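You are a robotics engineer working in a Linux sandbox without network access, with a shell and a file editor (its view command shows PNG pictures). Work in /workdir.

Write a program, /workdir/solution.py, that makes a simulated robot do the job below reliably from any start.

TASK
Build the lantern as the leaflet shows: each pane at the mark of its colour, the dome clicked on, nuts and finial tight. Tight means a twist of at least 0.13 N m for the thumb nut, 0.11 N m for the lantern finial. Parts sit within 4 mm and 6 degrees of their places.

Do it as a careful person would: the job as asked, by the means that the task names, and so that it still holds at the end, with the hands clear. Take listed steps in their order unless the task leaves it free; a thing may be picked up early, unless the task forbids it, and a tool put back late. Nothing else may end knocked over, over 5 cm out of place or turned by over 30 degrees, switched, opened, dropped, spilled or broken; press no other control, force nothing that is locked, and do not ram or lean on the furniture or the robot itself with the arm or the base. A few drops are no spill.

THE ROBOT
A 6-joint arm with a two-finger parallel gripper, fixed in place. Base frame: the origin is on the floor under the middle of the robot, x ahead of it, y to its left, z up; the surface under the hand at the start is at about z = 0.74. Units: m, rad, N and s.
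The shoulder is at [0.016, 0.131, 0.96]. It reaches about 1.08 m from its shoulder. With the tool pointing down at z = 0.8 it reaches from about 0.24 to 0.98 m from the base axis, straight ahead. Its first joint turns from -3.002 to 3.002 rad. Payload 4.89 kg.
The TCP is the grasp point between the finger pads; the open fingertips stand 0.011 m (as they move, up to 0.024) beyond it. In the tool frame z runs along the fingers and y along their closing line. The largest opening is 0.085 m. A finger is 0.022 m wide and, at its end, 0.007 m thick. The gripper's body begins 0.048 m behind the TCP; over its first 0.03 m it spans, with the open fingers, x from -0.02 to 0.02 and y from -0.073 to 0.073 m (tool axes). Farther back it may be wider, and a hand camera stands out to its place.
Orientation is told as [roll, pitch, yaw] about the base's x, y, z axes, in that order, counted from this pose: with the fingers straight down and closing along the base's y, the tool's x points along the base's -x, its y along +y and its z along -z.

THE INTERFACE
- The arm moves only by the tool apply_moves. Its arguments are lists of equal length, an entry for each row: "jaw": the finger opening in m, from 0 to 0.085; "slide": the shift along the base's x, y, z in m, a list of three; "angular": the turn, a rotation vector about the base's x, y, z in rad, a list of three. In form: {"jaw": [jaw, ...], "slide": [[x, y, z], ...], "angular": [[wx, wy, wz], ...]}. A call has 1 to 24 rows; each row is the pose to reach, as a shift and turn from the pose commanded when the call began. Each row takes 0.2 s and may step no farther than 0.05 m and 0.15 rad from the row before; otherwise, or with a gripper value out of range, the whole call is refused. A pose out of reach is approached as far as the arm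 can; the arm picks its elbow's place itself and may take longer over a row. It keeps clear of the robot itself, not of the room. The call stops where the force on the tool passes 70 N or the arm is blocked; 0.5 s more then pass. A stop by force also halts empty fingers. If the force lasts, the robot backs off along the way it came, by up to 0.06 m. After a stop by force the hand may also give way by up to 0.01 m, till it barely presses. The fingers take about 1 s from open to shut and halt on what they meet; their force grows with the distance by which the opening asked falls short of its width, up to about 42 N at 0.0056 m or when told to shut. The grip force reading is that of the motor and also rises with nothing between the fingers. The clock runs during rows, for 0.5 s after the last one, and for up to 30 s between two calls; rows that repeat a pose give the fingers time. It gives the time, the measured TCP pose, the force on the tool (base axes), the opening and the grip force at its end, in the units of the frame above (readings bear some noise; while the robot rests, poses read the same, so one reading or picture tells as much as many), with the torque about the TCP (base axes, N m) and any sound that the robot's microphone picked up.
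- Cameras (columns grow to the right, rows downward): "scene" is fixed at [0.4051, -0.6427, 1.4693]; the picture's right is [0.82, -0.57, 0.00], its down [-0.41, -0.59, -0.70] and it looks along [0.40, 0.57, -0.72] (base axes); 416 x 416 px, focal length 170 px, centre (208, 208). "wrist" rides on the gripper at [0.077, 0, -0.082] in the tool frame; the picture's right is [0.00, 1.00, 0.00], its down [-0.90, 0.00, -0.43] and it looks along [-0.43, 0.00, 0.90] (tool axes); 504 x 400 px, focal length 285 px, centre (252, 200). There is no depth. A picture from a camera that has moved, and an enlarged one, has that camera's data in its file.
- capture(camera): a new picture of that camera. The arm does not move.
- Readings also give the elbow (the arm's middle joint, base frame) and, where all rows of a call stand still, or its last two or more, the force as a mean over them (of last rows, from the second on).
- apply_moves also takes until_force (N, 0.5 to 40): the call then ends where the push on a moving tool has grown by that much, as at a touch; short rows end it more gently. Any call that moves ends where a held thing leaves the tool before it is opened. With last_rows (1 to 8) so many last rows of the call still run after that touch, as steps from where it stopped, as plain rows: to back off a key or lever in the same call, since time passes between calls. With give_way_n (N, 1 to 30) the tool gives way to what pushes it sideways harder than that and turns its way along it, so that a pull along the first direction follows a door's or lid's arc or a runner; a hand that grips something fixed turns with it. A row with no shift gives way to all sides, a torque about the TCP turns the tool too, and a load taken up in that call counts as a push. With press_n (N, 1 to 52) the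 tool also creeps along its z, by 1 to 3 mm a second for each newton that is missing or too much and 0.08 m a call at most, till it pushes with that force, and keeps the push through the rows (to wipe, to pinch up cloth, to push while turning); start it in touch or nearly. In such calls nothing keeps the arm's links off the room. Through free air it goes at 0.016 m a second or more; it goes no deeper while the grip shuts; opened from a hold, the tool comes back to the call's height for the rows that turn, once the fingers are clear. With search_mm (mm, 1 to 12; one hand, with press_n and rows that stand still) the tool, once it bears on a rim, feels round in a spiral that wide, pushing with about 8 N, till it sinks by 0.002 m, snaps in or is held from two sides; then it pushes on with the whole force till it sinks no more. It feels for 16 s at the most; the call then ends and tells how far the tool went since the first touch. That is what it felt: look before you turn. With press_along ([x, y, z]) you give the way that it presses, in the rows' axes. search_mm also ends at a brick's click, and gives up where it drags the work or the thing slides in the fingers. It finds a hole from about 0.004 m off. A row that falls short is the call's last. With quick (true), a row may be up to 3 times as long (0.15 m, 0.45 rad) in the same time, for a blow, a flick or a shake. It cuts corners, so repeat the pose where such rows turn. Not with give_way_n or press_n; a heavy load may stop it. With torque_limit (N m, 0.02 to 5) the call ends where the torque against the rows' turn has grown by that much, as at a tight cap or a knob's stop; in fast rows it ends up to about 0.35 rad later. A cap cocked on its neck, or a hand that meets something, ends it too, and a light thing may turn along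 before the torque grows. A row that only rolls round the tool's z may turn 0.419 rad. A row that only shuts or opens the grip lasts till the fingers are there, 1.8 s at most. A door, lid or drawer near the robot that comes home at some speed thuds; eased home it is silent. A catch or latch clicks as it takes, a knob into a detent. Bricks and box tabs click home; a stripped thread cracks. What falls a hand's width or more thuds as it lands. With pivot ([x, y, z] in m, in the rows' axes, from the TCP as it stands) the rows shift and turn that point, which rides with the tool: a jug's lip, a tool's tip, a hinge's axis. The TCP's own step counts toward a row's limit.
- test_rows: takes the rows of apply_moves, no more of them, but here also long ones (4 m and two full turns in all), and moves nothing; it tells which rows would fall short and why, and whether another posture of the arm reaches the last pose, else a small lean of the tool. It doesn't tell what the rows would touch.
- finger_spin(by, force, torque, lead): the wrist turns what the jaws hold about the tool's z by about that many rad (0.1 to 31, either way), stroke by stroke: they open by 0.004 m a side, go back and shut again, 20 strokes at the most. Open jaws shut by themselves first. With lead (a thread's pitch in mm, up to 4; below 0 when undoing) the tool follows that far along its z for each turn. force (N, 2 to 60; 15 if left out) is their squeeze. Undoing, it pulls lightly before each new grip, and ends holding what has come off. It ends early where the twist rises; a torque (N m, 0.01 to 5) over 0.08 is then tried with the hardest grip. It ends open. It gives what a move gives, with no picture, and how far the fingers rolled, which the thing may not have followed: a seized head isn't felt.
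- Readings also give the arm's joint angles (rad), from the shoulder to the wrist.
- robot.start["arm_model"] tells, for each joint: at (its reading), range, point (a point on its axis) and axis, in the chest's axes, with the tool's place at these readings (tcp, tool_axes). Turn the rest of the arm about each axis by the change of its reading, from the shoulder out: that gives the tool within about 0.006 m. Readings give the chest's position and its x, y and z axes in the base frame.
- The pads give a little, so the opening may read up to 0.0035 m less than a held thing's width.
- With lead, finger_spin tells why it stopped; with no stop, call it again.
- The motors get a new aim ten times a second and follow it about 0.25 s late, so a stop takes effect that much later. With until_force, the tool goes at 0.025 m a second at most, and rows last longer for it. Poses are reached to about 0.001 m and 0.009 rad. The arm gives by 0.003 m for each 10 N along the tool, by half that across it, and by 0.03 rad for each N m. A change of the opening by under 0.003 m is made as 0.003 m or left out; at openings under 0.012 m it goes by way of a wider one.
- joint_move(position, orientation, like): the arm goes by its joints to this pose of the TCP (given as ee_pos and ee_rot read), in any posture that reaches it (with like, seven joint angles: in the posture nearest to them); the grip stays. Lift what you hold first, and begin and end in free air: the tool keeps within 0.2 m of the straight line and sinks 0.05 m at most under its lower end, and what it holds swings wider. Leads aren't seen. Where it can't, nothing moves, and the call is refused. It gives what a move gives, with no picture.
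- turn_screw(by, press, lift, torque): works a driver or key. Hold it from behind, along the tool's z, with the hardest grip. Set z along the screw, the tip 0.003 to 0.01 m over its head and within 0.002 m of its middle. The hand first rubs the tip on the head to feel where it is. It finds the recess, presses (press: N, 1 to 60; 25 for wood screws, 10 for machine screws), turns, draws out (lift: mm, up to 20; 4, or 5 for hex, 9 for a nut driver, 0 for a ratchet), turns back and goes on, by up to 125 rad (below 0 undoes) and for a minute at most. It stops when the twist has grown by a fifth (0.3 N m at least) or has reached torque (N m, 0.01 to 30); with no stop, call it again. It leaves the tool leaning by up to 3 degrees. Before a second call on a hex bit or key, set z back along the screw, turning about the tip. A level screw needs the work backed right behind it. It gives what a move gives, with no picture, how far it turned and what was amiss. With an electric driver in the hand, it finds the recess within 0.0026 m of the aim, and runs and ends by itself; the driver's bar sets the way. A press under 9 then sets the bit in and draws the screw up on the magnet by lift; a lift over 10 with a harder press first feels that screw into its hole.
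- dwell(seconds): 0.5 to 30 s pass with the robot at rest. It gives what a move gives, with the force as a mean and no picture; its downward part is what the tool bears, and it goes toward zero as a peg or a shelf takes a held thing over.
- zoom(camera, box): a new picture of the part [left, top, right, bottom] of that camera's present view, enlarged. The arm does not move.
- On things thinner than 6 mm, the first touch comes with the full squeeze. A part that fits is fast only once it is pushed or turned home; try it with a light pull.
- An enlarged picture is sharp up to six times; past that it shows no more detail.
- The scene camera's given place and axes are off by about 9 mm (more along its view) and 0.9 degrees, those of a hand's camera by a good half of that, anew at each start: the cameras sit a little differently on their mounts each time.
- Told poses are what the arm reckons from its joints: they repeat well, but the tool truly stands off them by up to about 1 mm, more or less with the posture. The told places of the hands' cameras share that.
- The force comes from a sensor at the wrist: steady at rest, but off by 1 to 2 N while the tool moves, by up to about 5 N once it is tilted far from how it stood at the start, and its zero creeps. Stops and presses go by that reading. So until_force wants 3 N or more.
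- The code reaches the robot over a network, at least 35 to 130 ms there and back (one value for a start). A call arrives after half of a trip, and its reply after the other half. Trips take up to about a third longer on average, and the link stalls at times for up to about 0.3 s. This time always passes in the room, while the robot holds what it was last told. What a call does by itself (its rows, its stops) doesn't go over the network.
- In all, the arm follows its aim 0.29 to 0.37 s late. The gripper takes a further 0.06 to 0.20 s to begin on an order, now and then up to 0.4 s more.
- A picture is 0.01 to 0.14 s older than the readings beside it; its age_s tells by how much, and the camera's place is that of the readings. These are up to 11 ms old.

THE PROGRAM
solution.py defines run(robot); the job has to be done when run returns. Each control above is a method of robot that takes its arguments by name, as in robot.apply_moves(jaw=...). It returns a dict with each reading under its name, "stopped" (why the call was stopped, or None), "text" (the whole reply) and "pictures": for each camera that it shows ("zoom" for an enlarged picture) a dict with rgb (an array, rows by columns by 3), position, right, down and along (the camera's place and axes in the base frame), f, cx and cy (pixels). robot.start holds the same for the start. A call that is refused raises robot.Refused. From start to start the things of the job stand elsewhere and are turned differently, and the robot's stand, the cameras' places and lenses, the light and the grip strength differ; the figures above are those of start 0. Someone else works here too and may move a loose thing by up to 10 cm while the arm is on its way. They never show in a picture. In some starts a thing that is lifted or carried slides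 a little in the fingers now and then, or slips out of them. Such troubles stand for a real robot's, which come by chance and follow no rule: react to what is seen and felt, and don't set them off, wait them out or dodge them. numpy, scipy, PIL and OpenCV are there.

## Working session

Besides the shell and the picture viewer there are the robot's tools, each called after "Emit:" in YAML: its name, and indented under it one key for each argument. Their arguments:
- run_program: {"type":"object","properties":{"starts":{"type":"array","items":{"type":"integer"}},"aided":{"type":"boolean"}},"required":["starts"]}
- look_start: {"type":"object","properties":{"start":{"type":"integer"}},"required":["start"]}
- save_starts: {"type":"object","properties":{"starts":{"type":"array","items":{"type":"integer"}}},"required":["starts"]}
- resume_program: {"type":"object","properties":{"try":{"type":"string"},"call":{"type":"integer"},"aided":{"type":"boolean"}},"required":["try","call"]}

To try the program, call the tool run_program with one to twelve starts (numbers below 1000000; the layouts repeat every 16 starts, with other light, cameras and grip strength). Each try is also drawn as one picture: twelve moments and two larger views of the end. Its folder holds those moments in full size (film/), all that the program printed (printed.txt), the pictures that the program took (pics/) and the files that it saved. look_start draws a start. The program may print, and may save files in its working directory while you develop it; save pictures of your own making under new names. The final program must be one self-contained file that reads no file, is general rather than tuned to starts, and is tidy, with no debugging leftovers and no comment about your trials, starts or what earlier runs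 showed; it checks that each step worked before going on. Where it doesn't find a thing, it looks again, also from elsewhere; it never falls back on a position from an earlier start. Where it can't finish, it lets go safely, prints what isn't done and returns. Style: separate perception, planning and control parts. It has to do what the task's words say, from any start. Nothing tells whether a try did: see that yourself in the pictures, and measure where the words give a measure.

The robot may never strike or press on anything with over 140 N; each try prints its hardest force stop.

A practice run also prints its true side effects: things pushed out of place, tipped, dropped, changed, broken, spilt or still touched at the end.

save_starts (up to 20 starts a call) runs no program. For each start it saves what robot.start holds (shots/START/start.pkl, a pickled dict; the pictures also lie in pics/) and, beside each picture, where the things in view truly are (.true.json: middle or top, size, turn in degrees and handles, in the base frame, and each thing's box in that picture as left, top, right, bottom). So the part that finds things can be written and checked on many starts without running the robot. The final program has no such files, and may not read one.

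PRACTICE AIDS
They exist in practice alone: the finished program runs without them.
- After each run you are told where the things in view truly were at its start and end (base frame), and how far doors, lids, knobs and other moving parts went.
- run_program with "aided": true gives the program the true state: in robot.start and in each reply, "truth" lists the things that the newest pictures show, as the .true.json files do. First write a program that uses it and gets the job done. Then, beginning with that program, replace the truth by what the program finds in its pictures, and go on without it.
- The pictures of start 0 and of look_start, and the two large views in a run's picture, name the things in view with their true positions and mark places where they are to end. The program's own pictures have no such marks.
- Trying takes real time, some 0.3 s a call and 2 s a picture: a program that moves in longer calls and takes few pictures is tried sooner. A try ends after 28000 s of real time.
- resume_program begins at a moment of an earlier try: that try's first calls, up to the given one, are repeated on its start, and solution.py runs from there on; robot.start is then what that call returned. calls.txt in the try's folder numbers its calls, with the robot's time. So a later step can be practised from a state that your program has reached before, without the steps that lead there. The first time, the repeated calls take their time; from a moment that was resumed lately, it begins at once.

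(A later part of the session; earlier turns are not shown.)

```bash
cd /workdir && cat src/c_kin.py src/c_plan.py
```

```text
# ======================================================================
# Planning
# ======================================================================

class Kinematics:
    """Where the arm's links lie for a pose of the tool, in its starting posture."""

    STRETCH_MARGIN = 4 * MM
    ROLL_MARGIN = 0.12

    def __init__(self, start):
        model = start["arm_model"]
        points = np.array(model["point"]) + start["chest position"]
        across, tool_z = np.array(model["axis"][1]), np.array(model["axis"][6])

        def span(v, without):
            return np.linalg.norm(v - (v @ without) * without)

        self.shoulder = points[0]
        self.upper_arm = span(points[3] - points[1], across)
        self.forearm = span(points[4] - points[3], across)
        self.side = (points[6] - points[0]) @ across
        self.wrist = span(points[6] - points[5], tool_z)
        self.tool = (np.array(model["tcp"]) + start["chest position"] - points[5]) @ tool_z
        self.roll_limit = model["range"][6][1] - self.ROLL_MARGIN

    def polar(self, point):
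        offset = np.asarray(point)[:2] - self.shoulder[:2]
        return np.linalg.norm(offset), bearing(offset)

    def at_polar(self, radius, angle, z):
        return self.shoulder * [1, 1, 0] + radius * level(angle) + z * UP

    def heading(self, point):
        """The bearing of the arm's plane when the wrist is above this point."""
        radius, angle = self.polar(point)
        return angle - np.arcsin(min(self.side / radius, 1.0))

    def links(self, tool):
        """Returns the stretch from shoulder to wrist, the roll of the last joint,
        and the elbow and three wrist joints as points."""
        along = tool[:3, 2]
        hand_root = tool[:3, 3] - self.tool * along
        across = level(self.heading(hand_root) + np.pi / 2)
        outward = unit(np.cross(along, across))
        bend = hand_root - self.wrist * outward
        forearm_end = bend - self.side * across
        line = forearm_end - self.shoulder
        stretch = np.linalg.norm(line)
        part = (stretch ** 2 + self.upper_arm ** 2 - self.forearm ** 2) / (2 * stretch)
        rise = np.sqrt(max(self.upper_arm ** 2 - part ** 2, 0.0))
        elbow = self.shoulder + (part * line + rise * np.cross(line, across)) / stretch
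        roll = np.arctan2(-outward @ tool[:3, 1], -outward @ tool[:3, 0])
        return stretch, roll, np.array([elbow, forearm_end, bend, hand_root])

    def spare_reach(self, tool):
        return self.upper_arm + self.forearm - self.STRETCH_MARGIN - self.links(tool)[0]

    def reaches(self, tool):
        stretch, roll, _ = self.links(tool)
        return (0.16 < stretch <= self.upper_arm + self.forearm - self.STRETCH_MARGIN
                and abs(roll) < self.roll_limit and self.polar(tool[:3, 3])[0] > 0.22)

    def is_near(self, point):
        """Whether the fingers reach from straight above what stands at this point."""
        return self.spare_reach(pose(point + 0.15 * UP, FINGERS_DOWN)) > 0

    def drawn_in(self, tool, spare=0.0):
        """The pose, brought towards the arm's base as far as its reach demands."""
        inward = -level(self.polar(tool[:3, 3])[1])
        for _ in range(8):
            lack = spare - self.spare_reach(tool)
            if lack <= 0:
                break
            tool = shifted(tool, inward * (lack + 0.2 * MM))
        return tool

    def between(self, a, b, count):
        """Poses from a to b, round the arm's base, turning as the last joint allows."""
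        def coordinates(p):
            swing = rotation_between(-UP, p[:3, 2])
            yaw = bearing(-(rotation(-swing) @ p[:3, 0]))
            return np.r_[self.polar(p[:3, 3]), p[2, 3], wrap(yaw - self.heading(p[:3, 3])), swing]

        poses = []
        for c in np.linspace(coordinates(a), coordinates(b), count):
            point = self.at_polar(*c[:3])
            poses.append(pose(point, rotation(c[4:]) @ tool_axes(self.heading(point) + c[3])))
        return poses


def spheres(start, end, radius):
    """A row of overlapping spheres between two points, all given in mm."""
    count = 1 + int(np.ceil(np.linalg.norm(np.subtract(end, start)) / (1.3 * radius)))
    return np.c_[np.linspace(start, end, count), np.full(count, radius)] * MM


class Body:
    """The hand and what it holds, as spheres in the tool frame."""

    def __init__(self, opening, load=None):
        y, tip = opening / 2 / MM, fingertip_depth(opening) / MM
        knuckle = (44 + 0.4 * y, -33 - 0.25 * y)
        finger = np.vstack(
            [spheres((x, y + 3.5, tip - 4), (x, y + 3.5, tip - 38), 4) for x in (-7, 0, 7)]
            + [spheres((x, y + 8, tip - 15), (x, y + 8, tip - 36), 6) for x in (-3, 3)]
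            + [spheres((x, y + 12, tip - 44), (x, *knuckle), 11) for x in (-4, 4)]
            + [spheres((x, y + 8, tip - 50), (x, 12, -58), 9) for x in (-11, 11)]
            + [spheres((0, *knuckle), (0, 30, -85), 16)])
        self.spheres = np.vstack([
            finger, finger * [1, -1, 1, 1],
            spheres((0, -20, -74), (0, 20, -74), 26), spheres((0, 0, -110), (0, 0, -230), 44),
            spheres((83, -4, -94), (83, 4, -94), 24), spheres((45, 0, -115), (70, 0, -112), 15)])
        self.load = np.zeros((0, 3)) if load is None else load


TIGHT = 1.5 * MM    # the least clearance for fingers that work close to a part


class Obstacles:
    """What stands on and around the table, as a cloud of points."""

    FAR = 0.04

    def __init__(self, kinematics, scene, ignore=()):
        self.kinematics, self.height = kinematics, scene.height
        self.tree = cKDTree(np.vstack([scene.surroundings, np.zeros(3)] + [
            transform(thing.pose, thing.shape.surface) for thing in scene.things
            if thing not in ignore and thing is not scene.held]))

    def distance(self, points, radii=0.0):
        reach = self.FAR + np.max(radii)
        return np.min(self.tree.query(points, distance_upper_bound=reach)[0] - radii, initial=self.FAR)

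    def clearance(self, tool, body):
        """The smallest gap, up to FAR, between any obstacle and the arm, hand or load."""
        joints = self.kinematics.links(tool)[2]
        arm = np.vstack([np.linspace(joints[0], joints[1], 7), joints[2:]])
        centres, radii = transform(tool, body.spheres[:, :3]), body.spheres[:, 3]
        above_table = centres[:, 2] - radii - self.height
        fingertips = body.spheres[:, 2] > -20 * MM
        if above_table[fingertips].min() < 0.5 * MM:
            return 0.0
        small = radii < 12 * MM
        return min(self.distance(arm, 0.062), above_table[~fingertips].min(),
                   self.distance(centres[small], radii[small]), self.distance(centres[~small], radii[~small]),
                   self.distance(transform(tool, body.load)))

    def least(self, poses, body, enough=0.0):
        """The smallest clearance along poses; zero if one is out of reach or not clear enough."""
        if not all(self.kinematics.reaches(p) for p in poses):
            return 0.0
        gap = self.FAR
        for p in poses:
            gap = min(gap, self.clearance(p, body))
            if gap <= enough:
                return 0.0
        return gap

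    def hides(self, eye, points):
        """Whether something stands between the eye and any of these points."""
        return any(self.distance(np.linspace(eye, p + 0.012 * unit(eye - p), 60)) < 5 * MM for p in points)


def route(obstacles, start, goal, body):
    """A clear way from start to goal: up, round the arm's base, and down."""
    kinematics = obstacles.kinematics
    margin = min(0.02, 0.7 * min(obstacles.clearance(start, body), obstacles.clearance(goal, body)))
    count = 2 * len(straight(start, goal))
    heights = np.arange(max(start[2, 3], goal[2, 3]), obstacles.height + 0.56, 0.03)
    for z in [None, *heights]:
        ends = [p if z is None else kinematics.drawn_in(shifted(p, (z - p[2, 3]) * UP), 5 * MM)
                for p in (start, goal)]
        across = [kinematics.drawn_in(p, MM) for p in kinematics.between(*ends, count)[1:-1]]
        near_ends = (straight(start, ends[0])[1:] + across[:2] + across[-2:]
                     + straight(ends[1], goal)[:-1])
        enough = 0.015 if count > 8 else margin
        if obstacles.least(across[2:-2:2], body, enough) and obstacles.least(near_ends, body, margin):
            return straight(start, ends[0]) + across + straight(ends[1], goal)
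    raise Trouble("there is no clear way")


def aimed(point, distance, yaw, lean, ray):
    """The tool pose that shows the point along this ray of the camera."""
    axes = tool_axes(yaw, lean)
    eye = point - distance * unit(axes @ CAMERA_MOUNT[:3, :3] @ [*ray, 1])
    return pose(eye - axes @ CAMERA_MOUNT[:3, 3], axes)


def survey_poses(kinematics, outline, height):
    """Three sweeps over the table; between them they show all of it that is in reach."""
    for radius, above, lean, angles in ((0.42, 0.40, -0.15, range(-80, 160, 30)),
                                        (0.74, 0.36, -0.10, range(140, -100, -20)),
                                        (0.80, 0.36, 0.35, range(-70, 150, 20))):
        for angle in np.array(angles) * DEG:
            point = kinematics.at_polar(radius, angle, height + above)
            if cv2.pointPolygonTest(outline, point[:2].tolist(), True) > 0.06:
                yield kinematics.drawn_in(pose(point, tool_axes(angle, lean)), 5 * MM)


def calibration_poses(kinematics, point):
    """Views of the cage from all sides, in the picture's middle and near its borders."""
    for yaw, lean, distance, *ray in ((0, -0.1, 0.48, 0, -0.25), (0, 0.15, 0.33, 0, -0.3),
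                                      (0.5, -0.1, 0.37, 0.42, -0.25), (1.5, -0.1, 0.33, 0, -0.3),
                                      (2.6, -0.2, 0.34, 0, -0.25), (0, -0.1, 0.37, -0.42, -0.25),
                                      (-1.5, -0.1, 0.33, 0, -0.3), (-2.6, -0.2, 0.34, 0, -0.25)):
        yield kinematics.drawn_in(aimed(point, distance, kinematics.heading(point) + yaw, lean, ray), 0.01)


def free_spots(kinematics, scene, near):
    """Roomy bare places on the table in easy reach, the nearest first."""
    floor = scene.floor
    taken = floor.footprint([s for thing in scene.things if thing is not scene.held for s in thing.solids])
    room = floor.distance_to(~(floor.bare & floor.top) | taken)
    spots = np.array([kinematics.at_polar(radius, angle, scene.height)
                      for radius in np.arange(0.40, 0.76, 0.05) for angle in np.arange(-80, 140, 5) * DEG])
    space = floor.at(room, spots)
    cost = np.linalg.norm(spots - near, axis=1) - 6 * np.minimum(space, 0.11)
    return [spots[k] for k in np.argsort(cost) if space[k] > 0.05]


def shift_into_reach(kinematics, scene):
    """The shortest clear slide of the cage that lets the fingers work on all of it from
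    above; None if it needs none or has no room."""
    def spare_reach(shift):
        return min(kinematics.spare_reach(pose(point + shift, FINGERS_DOWN)) for point in work)

    cage = scene.cage
    work = [transform(slot_pose(cage, side), 0.22 * UP) for side in range(len(SIDE_COLOURS))]
    work += [transform(cage.pose, point) for point in [stud + 0.19 * UP for stud in STUDS] + [0.31 * UP]]
    if spare_reach(0) > 2 * MM:
        return None
    others = Obstacles(kinematics, scene, scene.family(cage))
    inward = kinematics.polar(cage.position)[1] + np.pi
    for distance in np.arange(4 * MM, 0.15, 2 * MM):
        for turn in np.array([0, 15, -15, 30, -30, 45, -45]) * DEG:
            shift = distance * level(inward + turn)
            if spare_reach(shift) > 7 * MM and others.distance(transform(cage.pose, CAGE.surface) + shift) > 5 * MM:
                return shift
    return None


@dataclass
class Grasp:
    """A way to hold a part."""
    tool: np.ndarray        # the tool's pose in the part's frame
    width: float
    lean: float             # between the fingers and the part's axis
    approach: float         # the length of the last, straight stretch
    final: bool             # whether the part can be assembled with it
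    play: float = 0.018     # how much wider than the part the fingers open

    @property
    def opening(self):
        return self.width + self.play


def droop_of(thing):
    """How far a lying part's axis points below the level."""
    return max(0.0, lean_of(thing.pose) - 90 * DEG)


def grasp_of(thing, yaw, lean):
    """The grasp from this side of the part, with the fingertips clear of its foot and of the table."""
    width, height, past = np.array(thing.shape.grip) * MM
    by_edges = thing.shape is PANE and abs(np.cos(yaw)) > 0.5
    if by_edges:
        width = 52 * MM
    tool = drawn_back(pose(height * UP, tool_axes(yaw, lean)), fingertip_depth(width) - past)
    corners = box((-PAD_HALF_WIDTH, PAD_HALF_WIDTH), [0], [fingertip_depth(width)])
    tool = shifted(tool, UP * max(0.0, 1.5 * MM - transform(tool, corners)[:, 2].min()))
    above_table = transform(thing.pose @ tool, corners)[:, 2].min() - thing.vertices[:, 2].min()
    tool = shifted(tool, thing.pose[2, :3] * max(0.0, 1.2 * MM - above_table))
    approach = thing.shape.height - height + past + 0.022
    between_panes = by_edges and thing.upright
    return Grasp(tool, width, abs(lean), approach, lean == 0 and not by_edges, 0.007 if between_panes else 0.018)


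def collar_grasp(angle, flip):
    """The crown is too wide for the fingers; they pinch its collar."""
    tips = pose(COLLAR_RADIUS * level(angle) + (CROWN_PLATE + 2 * MM) * UP, tool_axes(angle + np.pi / 2 + flip))
    return Grasp(drawn_back(tips, fingertip_depth(5 * MM)), 5 * MM, 0.0, 0.06, True)


def grasps_of(thing, heading):
    """All grasps of a part, in groups from the most to the least welcome."""
    if thing.shape is CROWN:
        grasps = [collar_grasp(at * DEG, flip) for at in np.arange(0, 360, 22.5) for flip in (0, np.pi)]
        return [sorted(grasps, key=lambda grasp: abs(wrap(bearing(-(thing.pose @ grasp.tool)[:3, 0]) - heading)))]
    if not thing.upright:
        groups = ((90, 75), (60, 105)) if thing.shape is PANE else ((45,), (60, 30), (90, 120))
        return [[grasp_of(thing, yaw, np.cos(yaw) * (lean * DEG + droop_of(thing)))
                 for yaw in (0, np.pi) for lean in leans] for leans in groups]
    turns = np.array([0, 180, 90, -90] if thing.shape is PANE else range(-165, 181, 15)) * DEG
    turns = sorted(turns, key=lambda turn: abs(wrap(thing.yaw + turn - heading)))
    straight_down = [grasp_of(thing, turn, 0.0) for turn in turns]
    return [[grasp for grasp in straight_down if grasp.final]] + [
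        [grasp_of(thing, turn, sign * lean * DEG) for sign in (1, -1) for turn in turns]
        for lean in (15, 30, 40, 50, 60)]


def best_of(candidates, clearance, ample=0.012):
    """The first candidate with ample clearance, else the one with the most; None if none is clear."""
    best, most = None, 0.0
    for candidate in candidates:
        gap = clearance(candidate)
        if gap >= ample:
            return candidate
        if gap > most:
            best, most = candidate, gap
    return best


def lift_of(thing):
    """How far a part must rise straight up before it is free."""
    return RACK_HEIGHT - RACK_FLOOR + 0.012 if thing.seat else 0.015


def choose_grasp(obstacles, thing, can_set_down):
    """The most welcome grasp that is in reach and clear of everything, or None."""
    def clearance(grasp):
        tool = thing.pose @ grasp.tool
        way_in = straight(drawn_back(tool, grasp.approach), tool)
        gap = obstacles.least(way_in, Body(grasp.opening), TIGHT)
        gap = gap and min(gap, obstacles.least([shifted(tool, lift_of(thing) * UP)], Body(grasp.width)))
        return gap if gap and (grasp.final or can_set_down(grasp)) else 0.0

    for group in grasps_of(thing, obstacles.kinematics.heading(thing.position)):
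        grasp = best_of(group, clearance)
        if grasp:
            return grasp
    return None


def choose_pinch(kinematics, scene, shift):
    """A pinch of one of the cage's posts, low down and from outside, to slide the cage by."""
    def pinch(post, lean):
        tips = pose(post + 0.05 * UP, tool_axes(bearing(-post), lean))
        return Grasp(drawn_back(tips, fingertip_depth(POST_WIDTH) - 8 * MM), POST_WIDTH, lean, 0.05, False)

    def clearance(grasp):
        tool, body = cage.pose @ grasp.tool, Body(grasp.opening)
        way_in = straight(drawn_back(tool, grasp.approach), tool)
        return min(everything.least(way_in, body, TIGHT), others.least([shifted(p, shift) for p in way_in], body))

    cage = scene.cage
    everything, others = Obstacles(kinematics, scene), Obstacles(kinematics, scene, scene.family(cage))
    leading = sorted(POSTS, key=lambda post: -(cage.pose[:3, :3] @ post) @ shift)[:4]
    return best_of([pinch(post, lean * DEG) for post in leading for lean in (45, 55, 35)], clearance, 5 * MM)


def spun(at, count=24):
    return [at @ standing((0, 0, 0), k * 2 * np.pi / count) for k in range(count)]


def ways_to_rest(thing, grasp, spot, inward):
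    """Groups of poses in which a part may be let go on a spot: on its foot, at worst a little
    aslant, or else on its side and pointing inward, so that the next grasp can stand it up."""
    droop = droop_of(thing)
    if grasp.lean - droop > 75 * DEG:
        return [[resting(thing.shape, spot, inward + turn, lean_of(thing.pose)) for turn in (0.5, -0.5, 1.0, -1.0)]]
    return [[resting(thing.shape, spot, yaw * DEG, tilt) for yaw in range(0, 360, 15)]
            for tilt in np.unique([0, droop / 2, droop])]


def choose_placing(obstacles, targets, hold, opening, rise):
    """Of these poses for a held part, the one that the hand can best bring it to from rise above it."""
    def clearance(target):
        tool = target @ inverse(hold)
        return obstacles.least([tool, shifted(tool, rise * UP), drawn_back(tool, 0.03)], body, TIGHT)

    def awkwardness(target):
        tool = target @ inverse(hold)
        return abs(wrap(bearing(tool[:3, 1]) - np.pi / 2 - obstacles.kinematics.heading(tool[:3, 3])))

    body = Body(opening)
    return best_of(sorted(targets, key=awkwardness), clearance)
```

```bash
cd /workdir && cat src/d_hand.py src/f_steps.py
```

```text
# ======================================================================
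# Control
# ======================================================================

class Hand:
    """Moves the tool, works the fingers and takes pictures with the hand camera."""

    ROWS_PER_CALL = 24
    GIVE = 0.4 * MM     # of the arm, for each newton along the fingers

    def __init__(self, robot, camera):
        self.robot, self.camera = robot, camera
        self.jaw = min(robot.start["width"], 0.085)
        self.bias = np.zeros(3)     # between the tool's told place and its camera's
        self.read(robot.start)

    def read(self, reply):
        self.reply, self.width = reply, max(reply["width"], 0.0)
        axes = Rotation.from_euler("xyz", reply["ee_rot"]).as_matrix() @ FINGERS_DOWN
        self.pose = pose(reply["ee_pos"] + self.bias, axes)
        return reply

    @property
    def force(self):
        return np.array(self.reply.get("mean force", self.reply["ft_force"]))

    @property
    def heard(self):
        return self.reply["text"].partition("heard:")[2]

    def call(self, rows, **options):
        """Runs through these poses in one call; returns why it stopped early, or None."""
        reply = self.robot.apply_moves(
            jaw=[float(self.jaw)] * len(rows),
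            slide=[(p[:3, 3] - self.pose[:3, 3]).tolist() for p in rows],
            angular=[rotation_vector(p[:3, :3] @ self.pose[:3, :3].T).tolist() for p in rows],
            **options)
        stopped = self.read(reply)["stopped"]
        if stopped and "left the tool" in stopped:
            raise Trouble("a part slipped out of the fingers")
        return stopped

    def run(self, rows, **options):
        for first in range(0, len(rows), self.ROWS_PER_CALL):
            stopped = self.call(rows[first:first + self.ROWS_PER_CALL], **options)
            if stopped:
                return stopped
        return None

    def follow(self, path, step=0.04):
        """Moves through free air along a path, starting and ending gently."""
        path = [self.pose] + path
        lengths = [max(np.linalg.norm(b[:3, 3] - a[:3, 3]) / step,
                       np.linalg.norm(rotation_vector(b[:3, :3] @ a[:3, :3].T)) / 0.13, 1e-6)
                   for a, b in zip(path, path[1:])]
        marks = np.r_[0, np.cumsum(lengths)]
        paces = np.r_[0.4, np.ones(int(marks[-1])), 0.5, 0.2]
        rows = []
        for at in np.cumsum(paces) / paces.sum() * marks[-1]:
            k = min(np.searchsorted(marks, at), len(lengths)) - 1
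            rows.append(blend(path[k], path[k + 1], (at - marks[k]) / lengths[k]))
        stopped = self.run(rows + [path[-1]])
        if stopped or np.linalg.norm(self.pose[:3, 3] - path[-1][:3, 3]) > 8 * MM:
            raise Trouble(f"the arm stopped short ({stopped})")

    def go(self, goal, step=0.04):
        self.follow([goal], step)

    def settle(self, goal):
        """Goes to a pose close by as exactly as the arm can."""
        self.go(goal, 0.015)
        if np.linalg.norm(self.pose[:3, 3] - goal[:3, 3]) > 0.45 * MM:
            self.call([goal] * 2)

    def feel(self, goal, force=4.0, step=1.5 * MM):
        """Creeps straight to goal; returns whether a touch ended the move."""
        return self.run(straight(self.pose, goal, step)[1:] + [goal], until_force=force) is not None

    def press(self, force, **options):
        """Pushes along the fingers, then eases off; returns what was heard meanwhile."""
        self.call([self.pose] * 10, press_n=force, **options)
        heard = self.heard
        for _ in range(4):
            push = -np.dot(self.reply["ft_force"], self.pose[:3, 2])
            if push > 4:
                self.call([drawn_back(self.pose, push * self.GIVE)] * 3)
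        return heard

    def spin(self, torque):
        """Screws on what the fingers hold, for a minute at most; returns whether it is tight."""
        reply = self.read(self.robot.finger_spin(by=31, force=15, torque=torque, lead=THREAD_PITCH_MM))
        self.jaw = self.width
        if "crack" in self.heard:
            raise Trouble("a thread cracked")
        return "rose to the torque" in (reply["stopped"] or "")

    def set_jaw(self, opening):
        if abs(opening - self.jaw) > MM:
            self.jaw = opening
            self.call([self.pose] * 2)

    def look(self, points=None):
        """A view by the hand camera, enlarged on these points if any are given."""
        if points is None:
            picture = self.robot.capture(camera="wrist")["pictures"]["wrist"]
        else:
            picture = self.robot.zoom(camera="wrist", box=self.box_around(points))["pictures"]["zoom"]
        view = View(picture, self.camera, self.width)
        self.bias += 0.3 * (view.tool[:3, 3] - self.pose[:3, 3])
        self.pose = view.tool
        return view

    def box_around(self, points):
        lens = View(self.robot.start["pictures"]["wrist"], self.camera)
        pixels = lens.project(points, self.pose @ CAMERA_MOUNT @ self.camera.correction)
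        low, high = np.clip([pixels.min(axis=0) - 8, pixels.max(axis=0) + 8], 0, lens.size)
        size = lens.size * np.clip(max((high - low) / lens.size), 0.2, 1.0)
        corner = np.clip((low + high - size) / 2, 0, lens.size - size)
        return [int(v) for v in np.r_[corner, corner + size]]


# ======================================================================
# The job
# ======================================================================

NUT_TORQUE, FINIAL_TORQUE = 0.2, 0.17
PANE_ORDER = ((3, 2, 1, 0), (7, 6, 5, 4))      # the sides of the leaflet's two steps
THREAD_ENTRY = 4.3 * MM     # how far a nut slips over the tip of its stud before it is turned


def next_part(worker, shape, colour=None):
    """The part of this kind that is in the hand, or else the nearest loose one."""
    scene = worker.scene
    for looked in (False, True):
        loose = [t for t in scene.all(shape) if t.colour == colour and t.root is not scene.cage]
        if loose:
            return min(loose, key=lambda t: (t is not scene.held, worker.kinematics.polar(t.position)[0]))
        if not looked:
            worker.rise()
            worker.take_stock(worker.survey())
    raise Trouble(f"no {shape.name} is to be seen")


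def on_axis(seat, height):
    return seat.pose @ pose(height * UP)


def bring_cage_near(worker):
    for _ in range(3):
        shift = shift_into_reach(worker.kinematics, worker.scene)
        if shift is None:
            return
        worker.slide_cage(shift)
    raise Trouble("the cage does not slide into reach")


def fit_holder(worker):
    cage, holder = worker.scene.cage, next_part(worker, HOLDER)
    worker.fetch(holder)
    worker.place(cage, spun(on_axis(cage, FLOOR_HEIGHT)), SOCKET_DEPTH)
    worker.let_go(cage)
    worker.confirm(holder, on_axis(cage, FLOOR_HEIGHT))


def fit_candle(worker):
    cage, candle = worker.scene.cage, next_part(worker, CANDLE)
    worker.fetch(candle)
    worker.place(cage, spun(on_axis(cage, FLOOR_HEIGHT + CUP_FLOOR)), HOLDER.height - CUP_FLOOR)
    worker.let_go(cage)
    worker.confirm(candle, on_axis(cage, FLOOR_HEIGHT + CUP_FLOOR))


def fit_pane(worker, sides):
    """Fits a pane on the first of these sides that lacks one. Panes that are out of easy reach
    go last: they are taken anew from a pocket that a nearer one has left."""
    scene, cage = worker.scene, worker.scene.cage
    vacant = [side for side in sides if scene.is_vacant(cage, slot_pose(cage, side))]
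    panes = {side: next_part(worker, PANE, SIDE_COLOURS[side]) for side in vacant}
    side = min(vacant, key=lambda s: (panes[s] is not scene.held, not worker.kinematics.is_near(panes[s].position)))
    worker.fetch(panes[side])
    worker.place(cage, spun(slot_pose(cage, side), 2), POST_HEIGHT - FLOOR_HEIGHT, 0.012)
    worker.let_go(cage)
    worker.confirm(panes[side], slot_pose(cage, side))


def fit_crown_on(worker):
    cage, crown = worker.scene.cage, next_part(worker, CROWN)
    worker.fetch(crown)
    worker.place(cage, spun(on_axis(cage, POST_HEIGHT), 4), STUD_HEIGHT - POST_HEIGHT)
    worker.let_go(cage)
    worker.confirm(crown, on_axis(cage, POST_HEIGHT))


def screw_on(worker, shape, stud, seat_height, torque):
    part = next_part(worker, shape)
    worker.fetch(part)
    worker.place(stud, spun(on_axis(stud, STUD.height - THREAD_ENTRY)), THREAD_ENTRY + MM, 2.7 * MM)
    worker.tighten(torque)
    worker.let_go(stud)
    worker.confirm(part, on_axis(stud, seat_height))


def fit_nut(worker, index):
    scene = worker.scene
    stud = [thing for thing in scene.on(scene.cage) if thing.shape is STUD][index]
    screw_on(worker, NUT, stud, STUD.height - (STUD_HEIGHT - POST_HEIGHT - CROWN_PLATE), NUT_TORQUE)


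def fit_dome(worker):
    scene = worker.scene
    crown, dome = scene.all(CROWN)[0], next_part(worker, DOME)
    worker.fetch(dome)
    worker.place(crown, spun(on_axis(crown, CROWN_PLATE)), CROWN.height - CROWN_PLATE, 6 * MM)
    if "snap" not in worker.hand.press(35):
        raise Trouble("the dome does not click on")
    worker.let_go(crown)
    worker.confirm(dome, on_axis(crown, CROWN_PLATE))
    scene.things.append(Thing(STUD, on_axis(dome, DOME.height - STUD.height), seat=dome))


def fit_bead(worker):
    scene = worker.scene
    rod, bead = scene.on(scene.all(DOME)[0])[0], next_part(worker, BEAD)
    worker.fetch(bead)
    worker.place(rod, spun(rod.pose), STUD.height)
    worker.let_go(rod)
    worker.confirm(bead, rod.pose)


def fit_finial(worker):
    scene = worker.scene
    screw_on(worker, FINIAL, scene.on(scene.all(DOME)[0])[0], BEAD.height, FINIAL_TORQUE)


STEPS = ([("cage", bring_cage_near), ("candle holder", fit_holder), ("candle", fit_candle)]
         + [(f"pane {k + 1}", partial(fit_pane, sides=PANE_ORDER[k // 4])) for k in range(len(SIDE_COLOURS))]
         + [("crown", fit_crown_on)]
         + [(f"thumb nut {index + 1}", partial(fit_nut, index=index)) for index in range(len(STUDS))]
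         + [("dome", fit_dome), ("bead", fit_bead), ("finial", fit_finial)])


def persist(worker, step, tries=5):
    """Does a step; after a mishap it clears up and tries again."""
    for attempt in range(1, tries + 1):
        try:
            if attempt > 1:
                worker.recover()
            return step(worker)
        except (Trouble, worker.robot.Refused):
            if attempt == tries:
                raise


def build(worker, steps):
    """Does the steps, taking each off the list once it is done."""
    while steps:
        persist(worker, steps[0][1])
        steps.pop(0)
    worker.rise(0.42)


def run(robot):
    worker, steps = Worker(robot), list(STEPS)
    try:
        persist(worker, Worker.get_bearings, 3)
        build(worker, steps)
    except Exception as error:
        print(f"Stopped: {error}. Not done: {', '.join(name for name, _ in steps) or 'lifting the hand clear'}.")
        worker.retire()
```

```bash
cd /workdir && cat src/e_job.py
```

```text
TURNS = np.array([0, 1, -1, 2, -2, 3, -3, 4, -4, 5, -5]) * 0.5
OVERRUN = 7 * MM    # how far below its place a part is lowered if it meets nothing


class Worker:
    """The skills: looking round, fetching things and setting them down."""

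    def __init__(self, robot):
        self.robot = robot
        self.camera = Camera()
        self.hand = Hand(robot, self.camera)
        self.kinematics = Kinematics(robot.start)
        self.scene = Scene(NOMINAL_TABLE_HEIGHT)
        self.grasp = None           # how the held part was taken
        self.taken_from = None      # and what carried it before

    def obstacles(self, *ignore):
        return Obstacles(self.kinematics, self.scene, ignore)

    def body(self):
        scene = self.scene
        if scene.held is None:
            return Body(self.hand.jaw)
        return Body(self.hand.width, transform(scene.hold, thinned(scene.held.shape.surface, 8 * MM)))

    def travel(self, goal):
        self.hand.follow(route(self.obstacles(), self.hand.pose, goal, self.body()),
                         0.03 if self.scene.held else 0.045)

    def rise(self, height=0.26):
        """Lifts the hand straight up, above the parts on the table."""
        tool = self.hand.pose
        lack = self.scene.height + height - tool[2, 3]
        if lack > 0:
            self.hand.follow([self.kinematics.drawn_in(p, MM) for p in straight(tool, shifted(tool, lack * UP))], 0.03)

    def look(self, points=None):
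        view = self.hand.look(points)
        if self.scene.held:
            view.load = [transform(view.tool @ self.scene.hold, solid) for solid in self.scene.held.shape.solids]
        return view

    def survey(self):
        self.hand.set_jaw(0.0)
        outline = table_outline(self.robot.start["pictures"]["scene"], self.scene.height)
        views = []
        for station in survey_poses(self.kinematics, outline, self.scene.height):
            if self.obstacles().least([station], self.body(), 0.02):
                self.travel(station)
                views.append(self.look())
        return views

    def measure_table(self):
        """Finds the table's height by a light touch of the fingertips."""
        hand, scene = self.hand, self.scene
        spot = free_spots(self.kinematics, scene, hand.pose[:3, 3])[0]
        down = pose(spot + fingertip_depth(0) * UP, tool_axes(self.kinematics.heading(spot)))
        self.travel(shifted(down, 0.3 * UP))
        hand.go(shifted(down, 0.02 * UP))
        if not hand.feel(shifted(down, -0.02 * UP), step=MM):
            raise Trouble("the table is not where it should be")
        scene.height = hand.pose[2, 3] - fingertip_depth(0)
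        hand.go(shifted(down, 0.3 * UP))

    def get_bearings(self):
        """Surveys the table, calibrates the hand camera and finds all the parts."""
        scene = self.scene
        views = self.survey()
        self.camera.learn_table_colour(views)
        scene.floor = FloorMap(views, scene.height)
        self.measure_table()
        cage = find_cage(views, FloorMap(views, scene.height))
        if cage is None:
            raise Trouble("the cage does not show")
        scene.things = [Thing(CAGE, cage)]
        close = []
        for station in calibration_poses(self.kinematics, cage[:3, 3] + FLOOR_HEIGHT * UP):
            if self.obstacles().least([station], self.body(), 0.02):
                self.travel(station)
                close.append(self.look(transform(cage, CAGE.solids[0])))
        scene.cage.pose = calibrate(self.camera, close, cage)
        scene.things += [Thing(STUD, at, seat=scene.cage) for at in stud_poses(scene.cage)]
        scene.floor = FloorMap(views, scene.height)
        self.take_stock(views)

    def hides_its_place(self):
        """The crown fills the picture's middle and one side; other parts leave the view free."""
        return self.scene.held is not None and self.scene.held.shape is CROWN

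    def observe(self, points, distance, directions, subject=()):
        """An enlarged view of the points, from the first of these directions (yaw, lean)
        that is in reach and unhindered; None if there is none."""
        middle = (points.min(axis=0) + points.max(axis=0)) / 2
        obstacles, others, body = self.obstacles(), self.obstacles(*subject), self.body()
        beside = -0.45 * np.sign(self.scene.hold[1, 3]) if self.hides_its_place() else 0.0
        for farther in (1.0, 1.3):
            for yaw, lean in directions:
                station = aimed(middle, farther * distance, yaw, lean, (beside, -0.27))
                if (obstacles.least([station], body, 0.025)
                        and not others.hides((station @ CAMERA_MOUNT)[:3, 3], [middle])):
                    self.travel(station)
                    return self.look(points)
        return None

    def close_views(self, point):
        """Views of a small place from two sides."""
        heading = self.kinematics.heading(point)
        views = [self.observe(point + disc(40, 0, 50), 0.33,
                              [(heading + side * turn, lean) for lean in (0.15, 0.4, 0.65) for turn in (1.0, 0.4)])
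                 for side in (1, -1)]
        return [view for view in views if view]

    def side_views(self, thing):
        """Enlarged views of a thing, one after another from different sides."""
        heading = self.kinematics.heading(thing.position)
        if thing.shape is PANE and thing.upright:
            facing = thing.yaw if np.cos(thing.yaw - heading) > 0 else thing.yaw + np.pi
            sides = [[(facing + turn, lean) for lean in (0.55, 0.7, 0.4)] for turn in (0, 0.4, -0.4, np.pi)]
        else:
            sides = [[(heading + side * turn, lean) for lean in (0.1, 0.4, 0.65) for turn in (1.2, 0.5)]
                     for side in (1, -1)]
        for directions in sides:
            view = self.observe(surround(thing, 0.012), 0.22 + 1.2 * thing.shape.radius, directions,
                                self.scene.family(thing))
            if view:
                yield view

    def views_around(self, point):
        """Views of the table round a point, from three sides."""
        self.hand.set_jaw(0.0)
        heading = self.kinematics.heading(point)
        views = [self.observe(point + disc(200, 0, 50), 0.46,
                              [(heading + side * turn, lean) for lean in (-0.1, 0.15, 0.4, 0.65) for turn in (1.7, 0.8)],
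                              self.scene.things) for side in (1, 0, -1)]
        return [view for view in views if view]

    def read_rack(self, rack):
        """Looks at a rack from the front and notes which panes it holds."""
        scene = self.scene
        away = rack.yaw if level(rack.yaw) @ rack.position > 0 else rack.yaw + np.pi
        for turns in ((0, -0.3, 0.3), (0.5, -0.5, np.pi)):
            view = self.observe(transform(rack.pose, np.vstack([RACK.vertices, RACK_LOAD])), 0.4,
                                [(away + turn, lean) for lean in (0.55, 0.7, 0.4) for turn in turns],
                                scene.family(rack))
            if view and scene.refit(rack, [view]):
                places = [pocket_pose(rack, index) for index in range(len(RACK_POCKETS))]
                seen = [Thing(PANE, at, pane_colour(view, at), rack) for at in places]
                scene.things = [t for t in scene.things if t.seat is not rack] + [t for t in seen if t.colour]
                return

    # ---------------------------------------------------------------- fetching

    def search(self, thing):
        """Looks for a thing that is not where it was: nearby first, then all over the table.
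        If it is not found it is forgotten."""
        scene = self.scene
        thing = thing.root
        self.rise()
        others = [other for other in scene.things if other is not scene.held and other.root is not thing]
        for look_round in (lambda: self.views_around(thing.position * [1, 1, 0] + scene.height * UP), self.survey):
            views = look_round()
            if thing.shape is CAGE:
                found = find_cage(views, FloorMap(views, scene.height), scene.carried(thing))
            else:
                found = find_things(views, scene.floor, others, [thing.shape], self.close_views)
                found = found[0].pose if found else None
            if found is not None:
                if thing.shape in (CAGE, RACK):
                    found = min(spun(found, 2), key=lambda at: apart(at, thing.pose))
                scene.move(thing, found)
                return
        if thing.shape is not CAGE:
            scene.things = [other for other in scene.things if other.root is not thing]
        raise Trouble(f"the {thing} is nowhere to be seen")

    def take_stock(self, views):
        """Finds the parts that are not known yet, and reads the racks."""
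        scene = self.scene
        lacking = list(KIT)
        for thing in scene.things:
            if thing.shape in lacking:
                lacking.remove(thing.shape)
        scene.things += find_things(views, scene.floor, scene.things, lacking, self.close_views)
        if len(scene.all(PANE)) < len(SIDE_COLOURS):
            for rack in scene.all(RACK):
                self.read_rack(rack)

    def sight(self, thing, view, radius):
        """Updates a thing's pose from this view, or else from views of what carries it, or else
        by a search. Returns whether it is about where it was thought to be."""
        expected = thing.pose
        if (view and self.scene.refit(thing, [view], radius)
                or any(self.scene.refit(thing.root, [other]) for other in self.side_views(thing.root))):
            return apart(expected, thing.pose) < 8 * MM
        self.search(thing)
        return False

    def reach_for(self, thing, plan):
        """Brings the open hand to just short of the grasp that plan() gives, and returns that grasp."""
        for _ in range(4):
            grasp = plan()
            if grasp is None:
                raise Trouble(f"no grasp reaches the {thing}")
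            self.hand.set_jaw(grasp.opening)
            self.travel(drawn_back(thing.pose @ grasp.tool, grasp.approach))
            if thing.seat:
                there = self.sight(thing.seat, self.look(), 4 * MM)
            else:
                there = self.sight(thing, self.look(surround(thing, 0.012)), 0.012)
            if there:
                if apart(self.hand.pose, drawn_back(thing.pose @ grasp.tool, grasp.approach)) > 0.012:
                    self.travel(drawn_back(thing.pose @ grasp.tool, grasp.approach))
                return grasp
        raise Trouble(f"the {thing} does not stay put")

    def close_on(self, thing, grasp):
        hand, tool = self.hand, thing.pose @ grasp.tool
        hand.settle(drawn_back(tool, grasp.approach - 0.012))
        if hand.feel(tool, 6.0, 4 * MM):
            raise Trouble(f"the fingers met something on their way to the {thing}")
        hand.settle(tool)
        hand.set_jaw(0.0)
        if not grasp.width - 4.5 * MM < hand.width < grasp.width + 2 * MM:
            raise Trouble(f"the {thing} is not between the fingers")

    def pick_up(self, thing):
        hand, scene = self.hand, self.scene

        def can_set_down(grasp):
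            return self.resting_place(thing, inverse(grasp.tool), grasp) is not None

        grasp = self.reach_for(thing, lambda: choose_grasp(self.obstacles(thing), thing, can_set_down))
        self.close_on(thing, grasp)
        lift = lift_of(thing)
        self.grasp, self.taken_from = grasp, thing.seat
        scene.held, scene.hold, thing.seat = thing, inverse(grasp.tool), None
        self.check_hold(lifted=False)
        hand.go(shifted(hand.pose, lift * UP), 0.012)

    def slide_cage(self, shift):
        """Slides the cage over the table by one of its posts."""
        hand, scene = self.hand, self.scene
        grasp = self.reach_for(scene.cage, lambda: choose_pinch(self.kinematics, scene, shift))
        self.close_on(scene.cage, grasp)
        before = hand.pose
        hand.feel(shifted(before, shift), 30.0, 3 * MM)
        scene.move(scene.cage, shifted(scene.cage.pose, (hand.pose - before)[:3, 3] * [1, 1, 0]))
        hand.go(shifted(hand.pose, -unit(shift) * MM))
        hand.set_jaw(grasp.opening)
        hand.go(drawn_back(hand.pose, grasp.approach), 0.02)
        self.sight(scene.cage, None, 0.012)

    def held_points(self):
        return transform(self.hand.pose @ self.scene.hold, self.scene.held.shape.vertices)

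    def is_holding(self):
        return self.scene.held is not None and self.hand.width > 0.5 * self.grasp.width

    def check_hold(self, lifted=True):
        """Measures how the held part sits in the fingers."""
        scene = self.scene
        if not self.is_holding():
            raise Trouble(f"the {scene.held} slipped out of the fingers")
        if scene.held.shape is not PANE:    # seen edge on, a pane tells little
            view = self.look(self.held_points())
            fit = fit_in_hand(view, scene.held.shape, scene.hold, lifted)
            if fit.share > 0.5 and fit.count > 30:
                scene.hold = inverse(view.tool) @ fit.pose

    def fetch(self, thing):
        """Takes a part in the grasp that assembles it, by way of a better place if need be."""
        for _ in range(4):
            if self.scene.held is None:
                self.pick_up(thing)
            if self.grasp.final:
                return
            self.set_down()
        raise Trouble(f"the {thing} cannot be taken from above")

    # ---------------------------------------------------------------- placing

    def resting_place(self, thing, hold, grasp):
        """Where the part, so held, can be set down to be taken anew: (pose, seat), or None."""
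        scene, obstacles = self.scene, self.obstacles(thing)
        if thing.shape is PANE:
            pockets = [(pocket_pose(rack, index), rack) for rack in scene.all(RACK)
                       for index in range(len(RACK_POCKETS))]
            for at, rack in sorted(pockets, key=lambda p: abs(self.kinematics.polar(p[0][:3, 3])[0] - 0.6)):
                if scene.is_vacant(rack, at) and self.kinematics.is_near(at[:3, 3]):
                    target = choose_placing(obstacles, spun(at, 2), hold, grasp.opening, 0.04)
                    if target is not None:
                        return target, rack
            return None
        for spot in free_spots(self.kinematics, scene, thing.position)[:3]:
            for targets in ways_to_rest(thing, grasp, spot, self.kinematics.heading(spot) + np.pi):
                target = choose_placing(obstacles, targets, hold, grasp.opening, 0.03)
                if target is not None:
                    return target, None
        return None

    def set_down(self):
        """Sets the held part down in a free pocket or on a free spot."""
        scene, thing = self.scene, self.scene.held
        place = self.resting_place(thing, scene.hold, self.grasp)
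        if place is None:
            raise Trouble(f"there is no room to set the {thing} down")
        target, rack = place
        if rack:
            target = self.insert(rack, target, RACK_HEIGHT - RACK_FLOOR, 0.012)
        else:
            self.travel(shifted(target, 0.02 * UP) @ inverse(scene.hold))
            self.check_hold()
            self.lower(target, 0.012)
        self.let_go(rack)
        rights_itself = not rack and lean_of(target) < 45 * DEG
        thing.pose = pose(np.r_[target[:2, 3], scene.height]) if rights_itself else target

    def line_up(self, seat, target, rise):
        """Brings the held part to rise above the target, which belongs to seat. Returns the
        target as it is after a last look."""
        scene = self.scene
        local = inverse(seat.pose) @ target

        def above(more=0.0):
            return shifted(seat.pose @ local, (rise + more) * UP) @ inverse(scene.hold)

        for _ in range(4):
            if self.hides_its_place():
                yaw = bearing(-above()[:3, 0])
                view = self.observe(seat.vertices, 0.3, [(yaw + turn, 0.0) for turn in TURNS], scene.things)
            else:
                self.travel(self.kinematics.drawn_in(above(0.012), MM))
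                view = self.look(surround(seat, 6 * MM))
            if self.sight(seat, view, 6 * MM):
                self.travel(above())
                self.check_hold()
                return seat.pose @ local
        raise Trouble(f"the {seat} does not stay put")

    def lower(self, target, rise, force=4.0):
        """Lowers the held part from rise above the target till it rests; returns how high it stays."""
        hand = self.hand
        tool = target @ inverse(self.scene.hold)
        hand.settle(shifted(tool, rise * UP))
        if rise < 0.012 or not hand.feel(shifted(tool, 4 * MM * UP), force + 2, 3 * MM):
            hand.feel(shifted(tool, -OVERRUN * UP), force, 0.8 * MM)
        return hand.pose[2, 3] - tool[2, 3]

    def insert(self, seat, target, depth, slack):
        """Lowers the held part into or onto seat, which it meets depth above the target. It is in
        if it comes to rest less than slack above the target. Returns the target as last seen."""
        hand, scene = self.hand, self.scene
        for attempt in range(3):
            target = self.line_up(seat, target, depth + 0.012)
            height = self.lower(target, depth + 5 * MM)
            if attempt and height > max(slack, depth - 4 * MM):
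                hand.press(8, search_mm=4)
                found = (hand.pose @ scene.hold)[:3, 3]
                height = self.lower(pose(np.r_[found[:2], target[2, 3]], target[:3, :3]), found[2] - target[2, 3])
            if MM - OVERRUN < height < slack:
                return target
            held_back = hand.feel(shifted(hand.pose, (depth + 0.012 - height) * UP), 7.0, 3 * MM)
            if held_back and seat.shape is STUD:    # the thread has taken it
                return target
            if height < 0 or attempt:
                local = inverse(seat.pose) @ target
                self.sight(seat.root, None, 0.012)
                target = seat.pose @ local
        raise Trouble(f"the {scene.held} does not go in")

    def release_opening(self):
        return min(self.hand.width + 0.014, self.grasp.opening)

    def let_go(self, seat):
        hand, scene = self.hand, self.scene
        thing = scene.held
        thing.pose, thing.seat, scene.held = hand.pose @ scene.hold, seat, None
        hand.set_jaw(self.release_opening())
        top = (thing.vertices @ -hand.pose[:3, 2]).max() + hand.pose[:3, 3] @ hand.pose[:3, 2]
        hand.go(drawn_back(hand.pose, top + fingertip_depth(hand.jaw) + 0.015), 0.02)

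    def place(self, seat, targets, depth, slack=2 * MM):
        """Puts the held part at the best of these equivalent poses."""
        target = choose_placing(self.obstacles(), targets, self.scene.hold, self.release_opening(), depth + 0.012)
        if target is None:
            raise Trouble(f"the place of the {self.scene.held} is out of reach")
        self.insert(seat, target, depth, slack)

    def tighten(self, torque):
        """Screws the held part down on its stud."""
        hand = self.hand
        for _ in range(7):
            if hand.spin(torque):
                return
        raise Trouble(f"the {self.scene.held} does not come tight")

    def confirm(self, thing, place):
        """Looks whether a part that was let go is at its place."""
        scene = self.scene
        thing.pose = place
        if thing.shape is not PANE and scene.shows(thing, self.look(surround(thing, 8 * MM))):
            return
        if not any(scene.shows(thing, view) for view in self.side_views(thing)):
            thing.seat = None
            self.search(thing)
            raise Trouble(f"the {thing} is not at its place")

    # ---------------------------------------------------------------- mishaps

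    def find_dropped(self):
        """Finds the part that slipped out: where it was taken from, or else below the hand."""
        scene = self.scene
        thing, left_at = scene.held, self.hand.pose @ scene.hold
        scene.held = None
        self.rise()
        if np.linalg.norm((left_at[:3, 3] - thing.position)[:2]) < 0.03:
            thing.seat = self.taken_from
            if any(scene.shows(thing, view) for view in self.side_views(thing)):
                return
        thing.pose, thing.seat = left_at, None
        self.search(thing)

    def recover(self):
        """Brings the hand back into free air after a mishap."""
        if self.scene.held is None:
            if self.hand.jaw == 0 and self.hand.width > 2 * MM:
                self.hand.set_jaw(min(self.hand.width + 0.01, 0.085))
        elif not self.is_holding():
            self.find_dropped()
        self.rise()

    def retire(self):
        """Sets down what is still held and lifts the hand clear, as far as that can be done."""
        def put_away():
            self.rise()
            if self.is_holding():
                self.set_down()

        for action in (put_away, partial(self.rise, 0.42)):
            try:
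                action()
            except (Trouble, self.robot.Refused) as error:
                print(f"While clearing away: {error}.")
```

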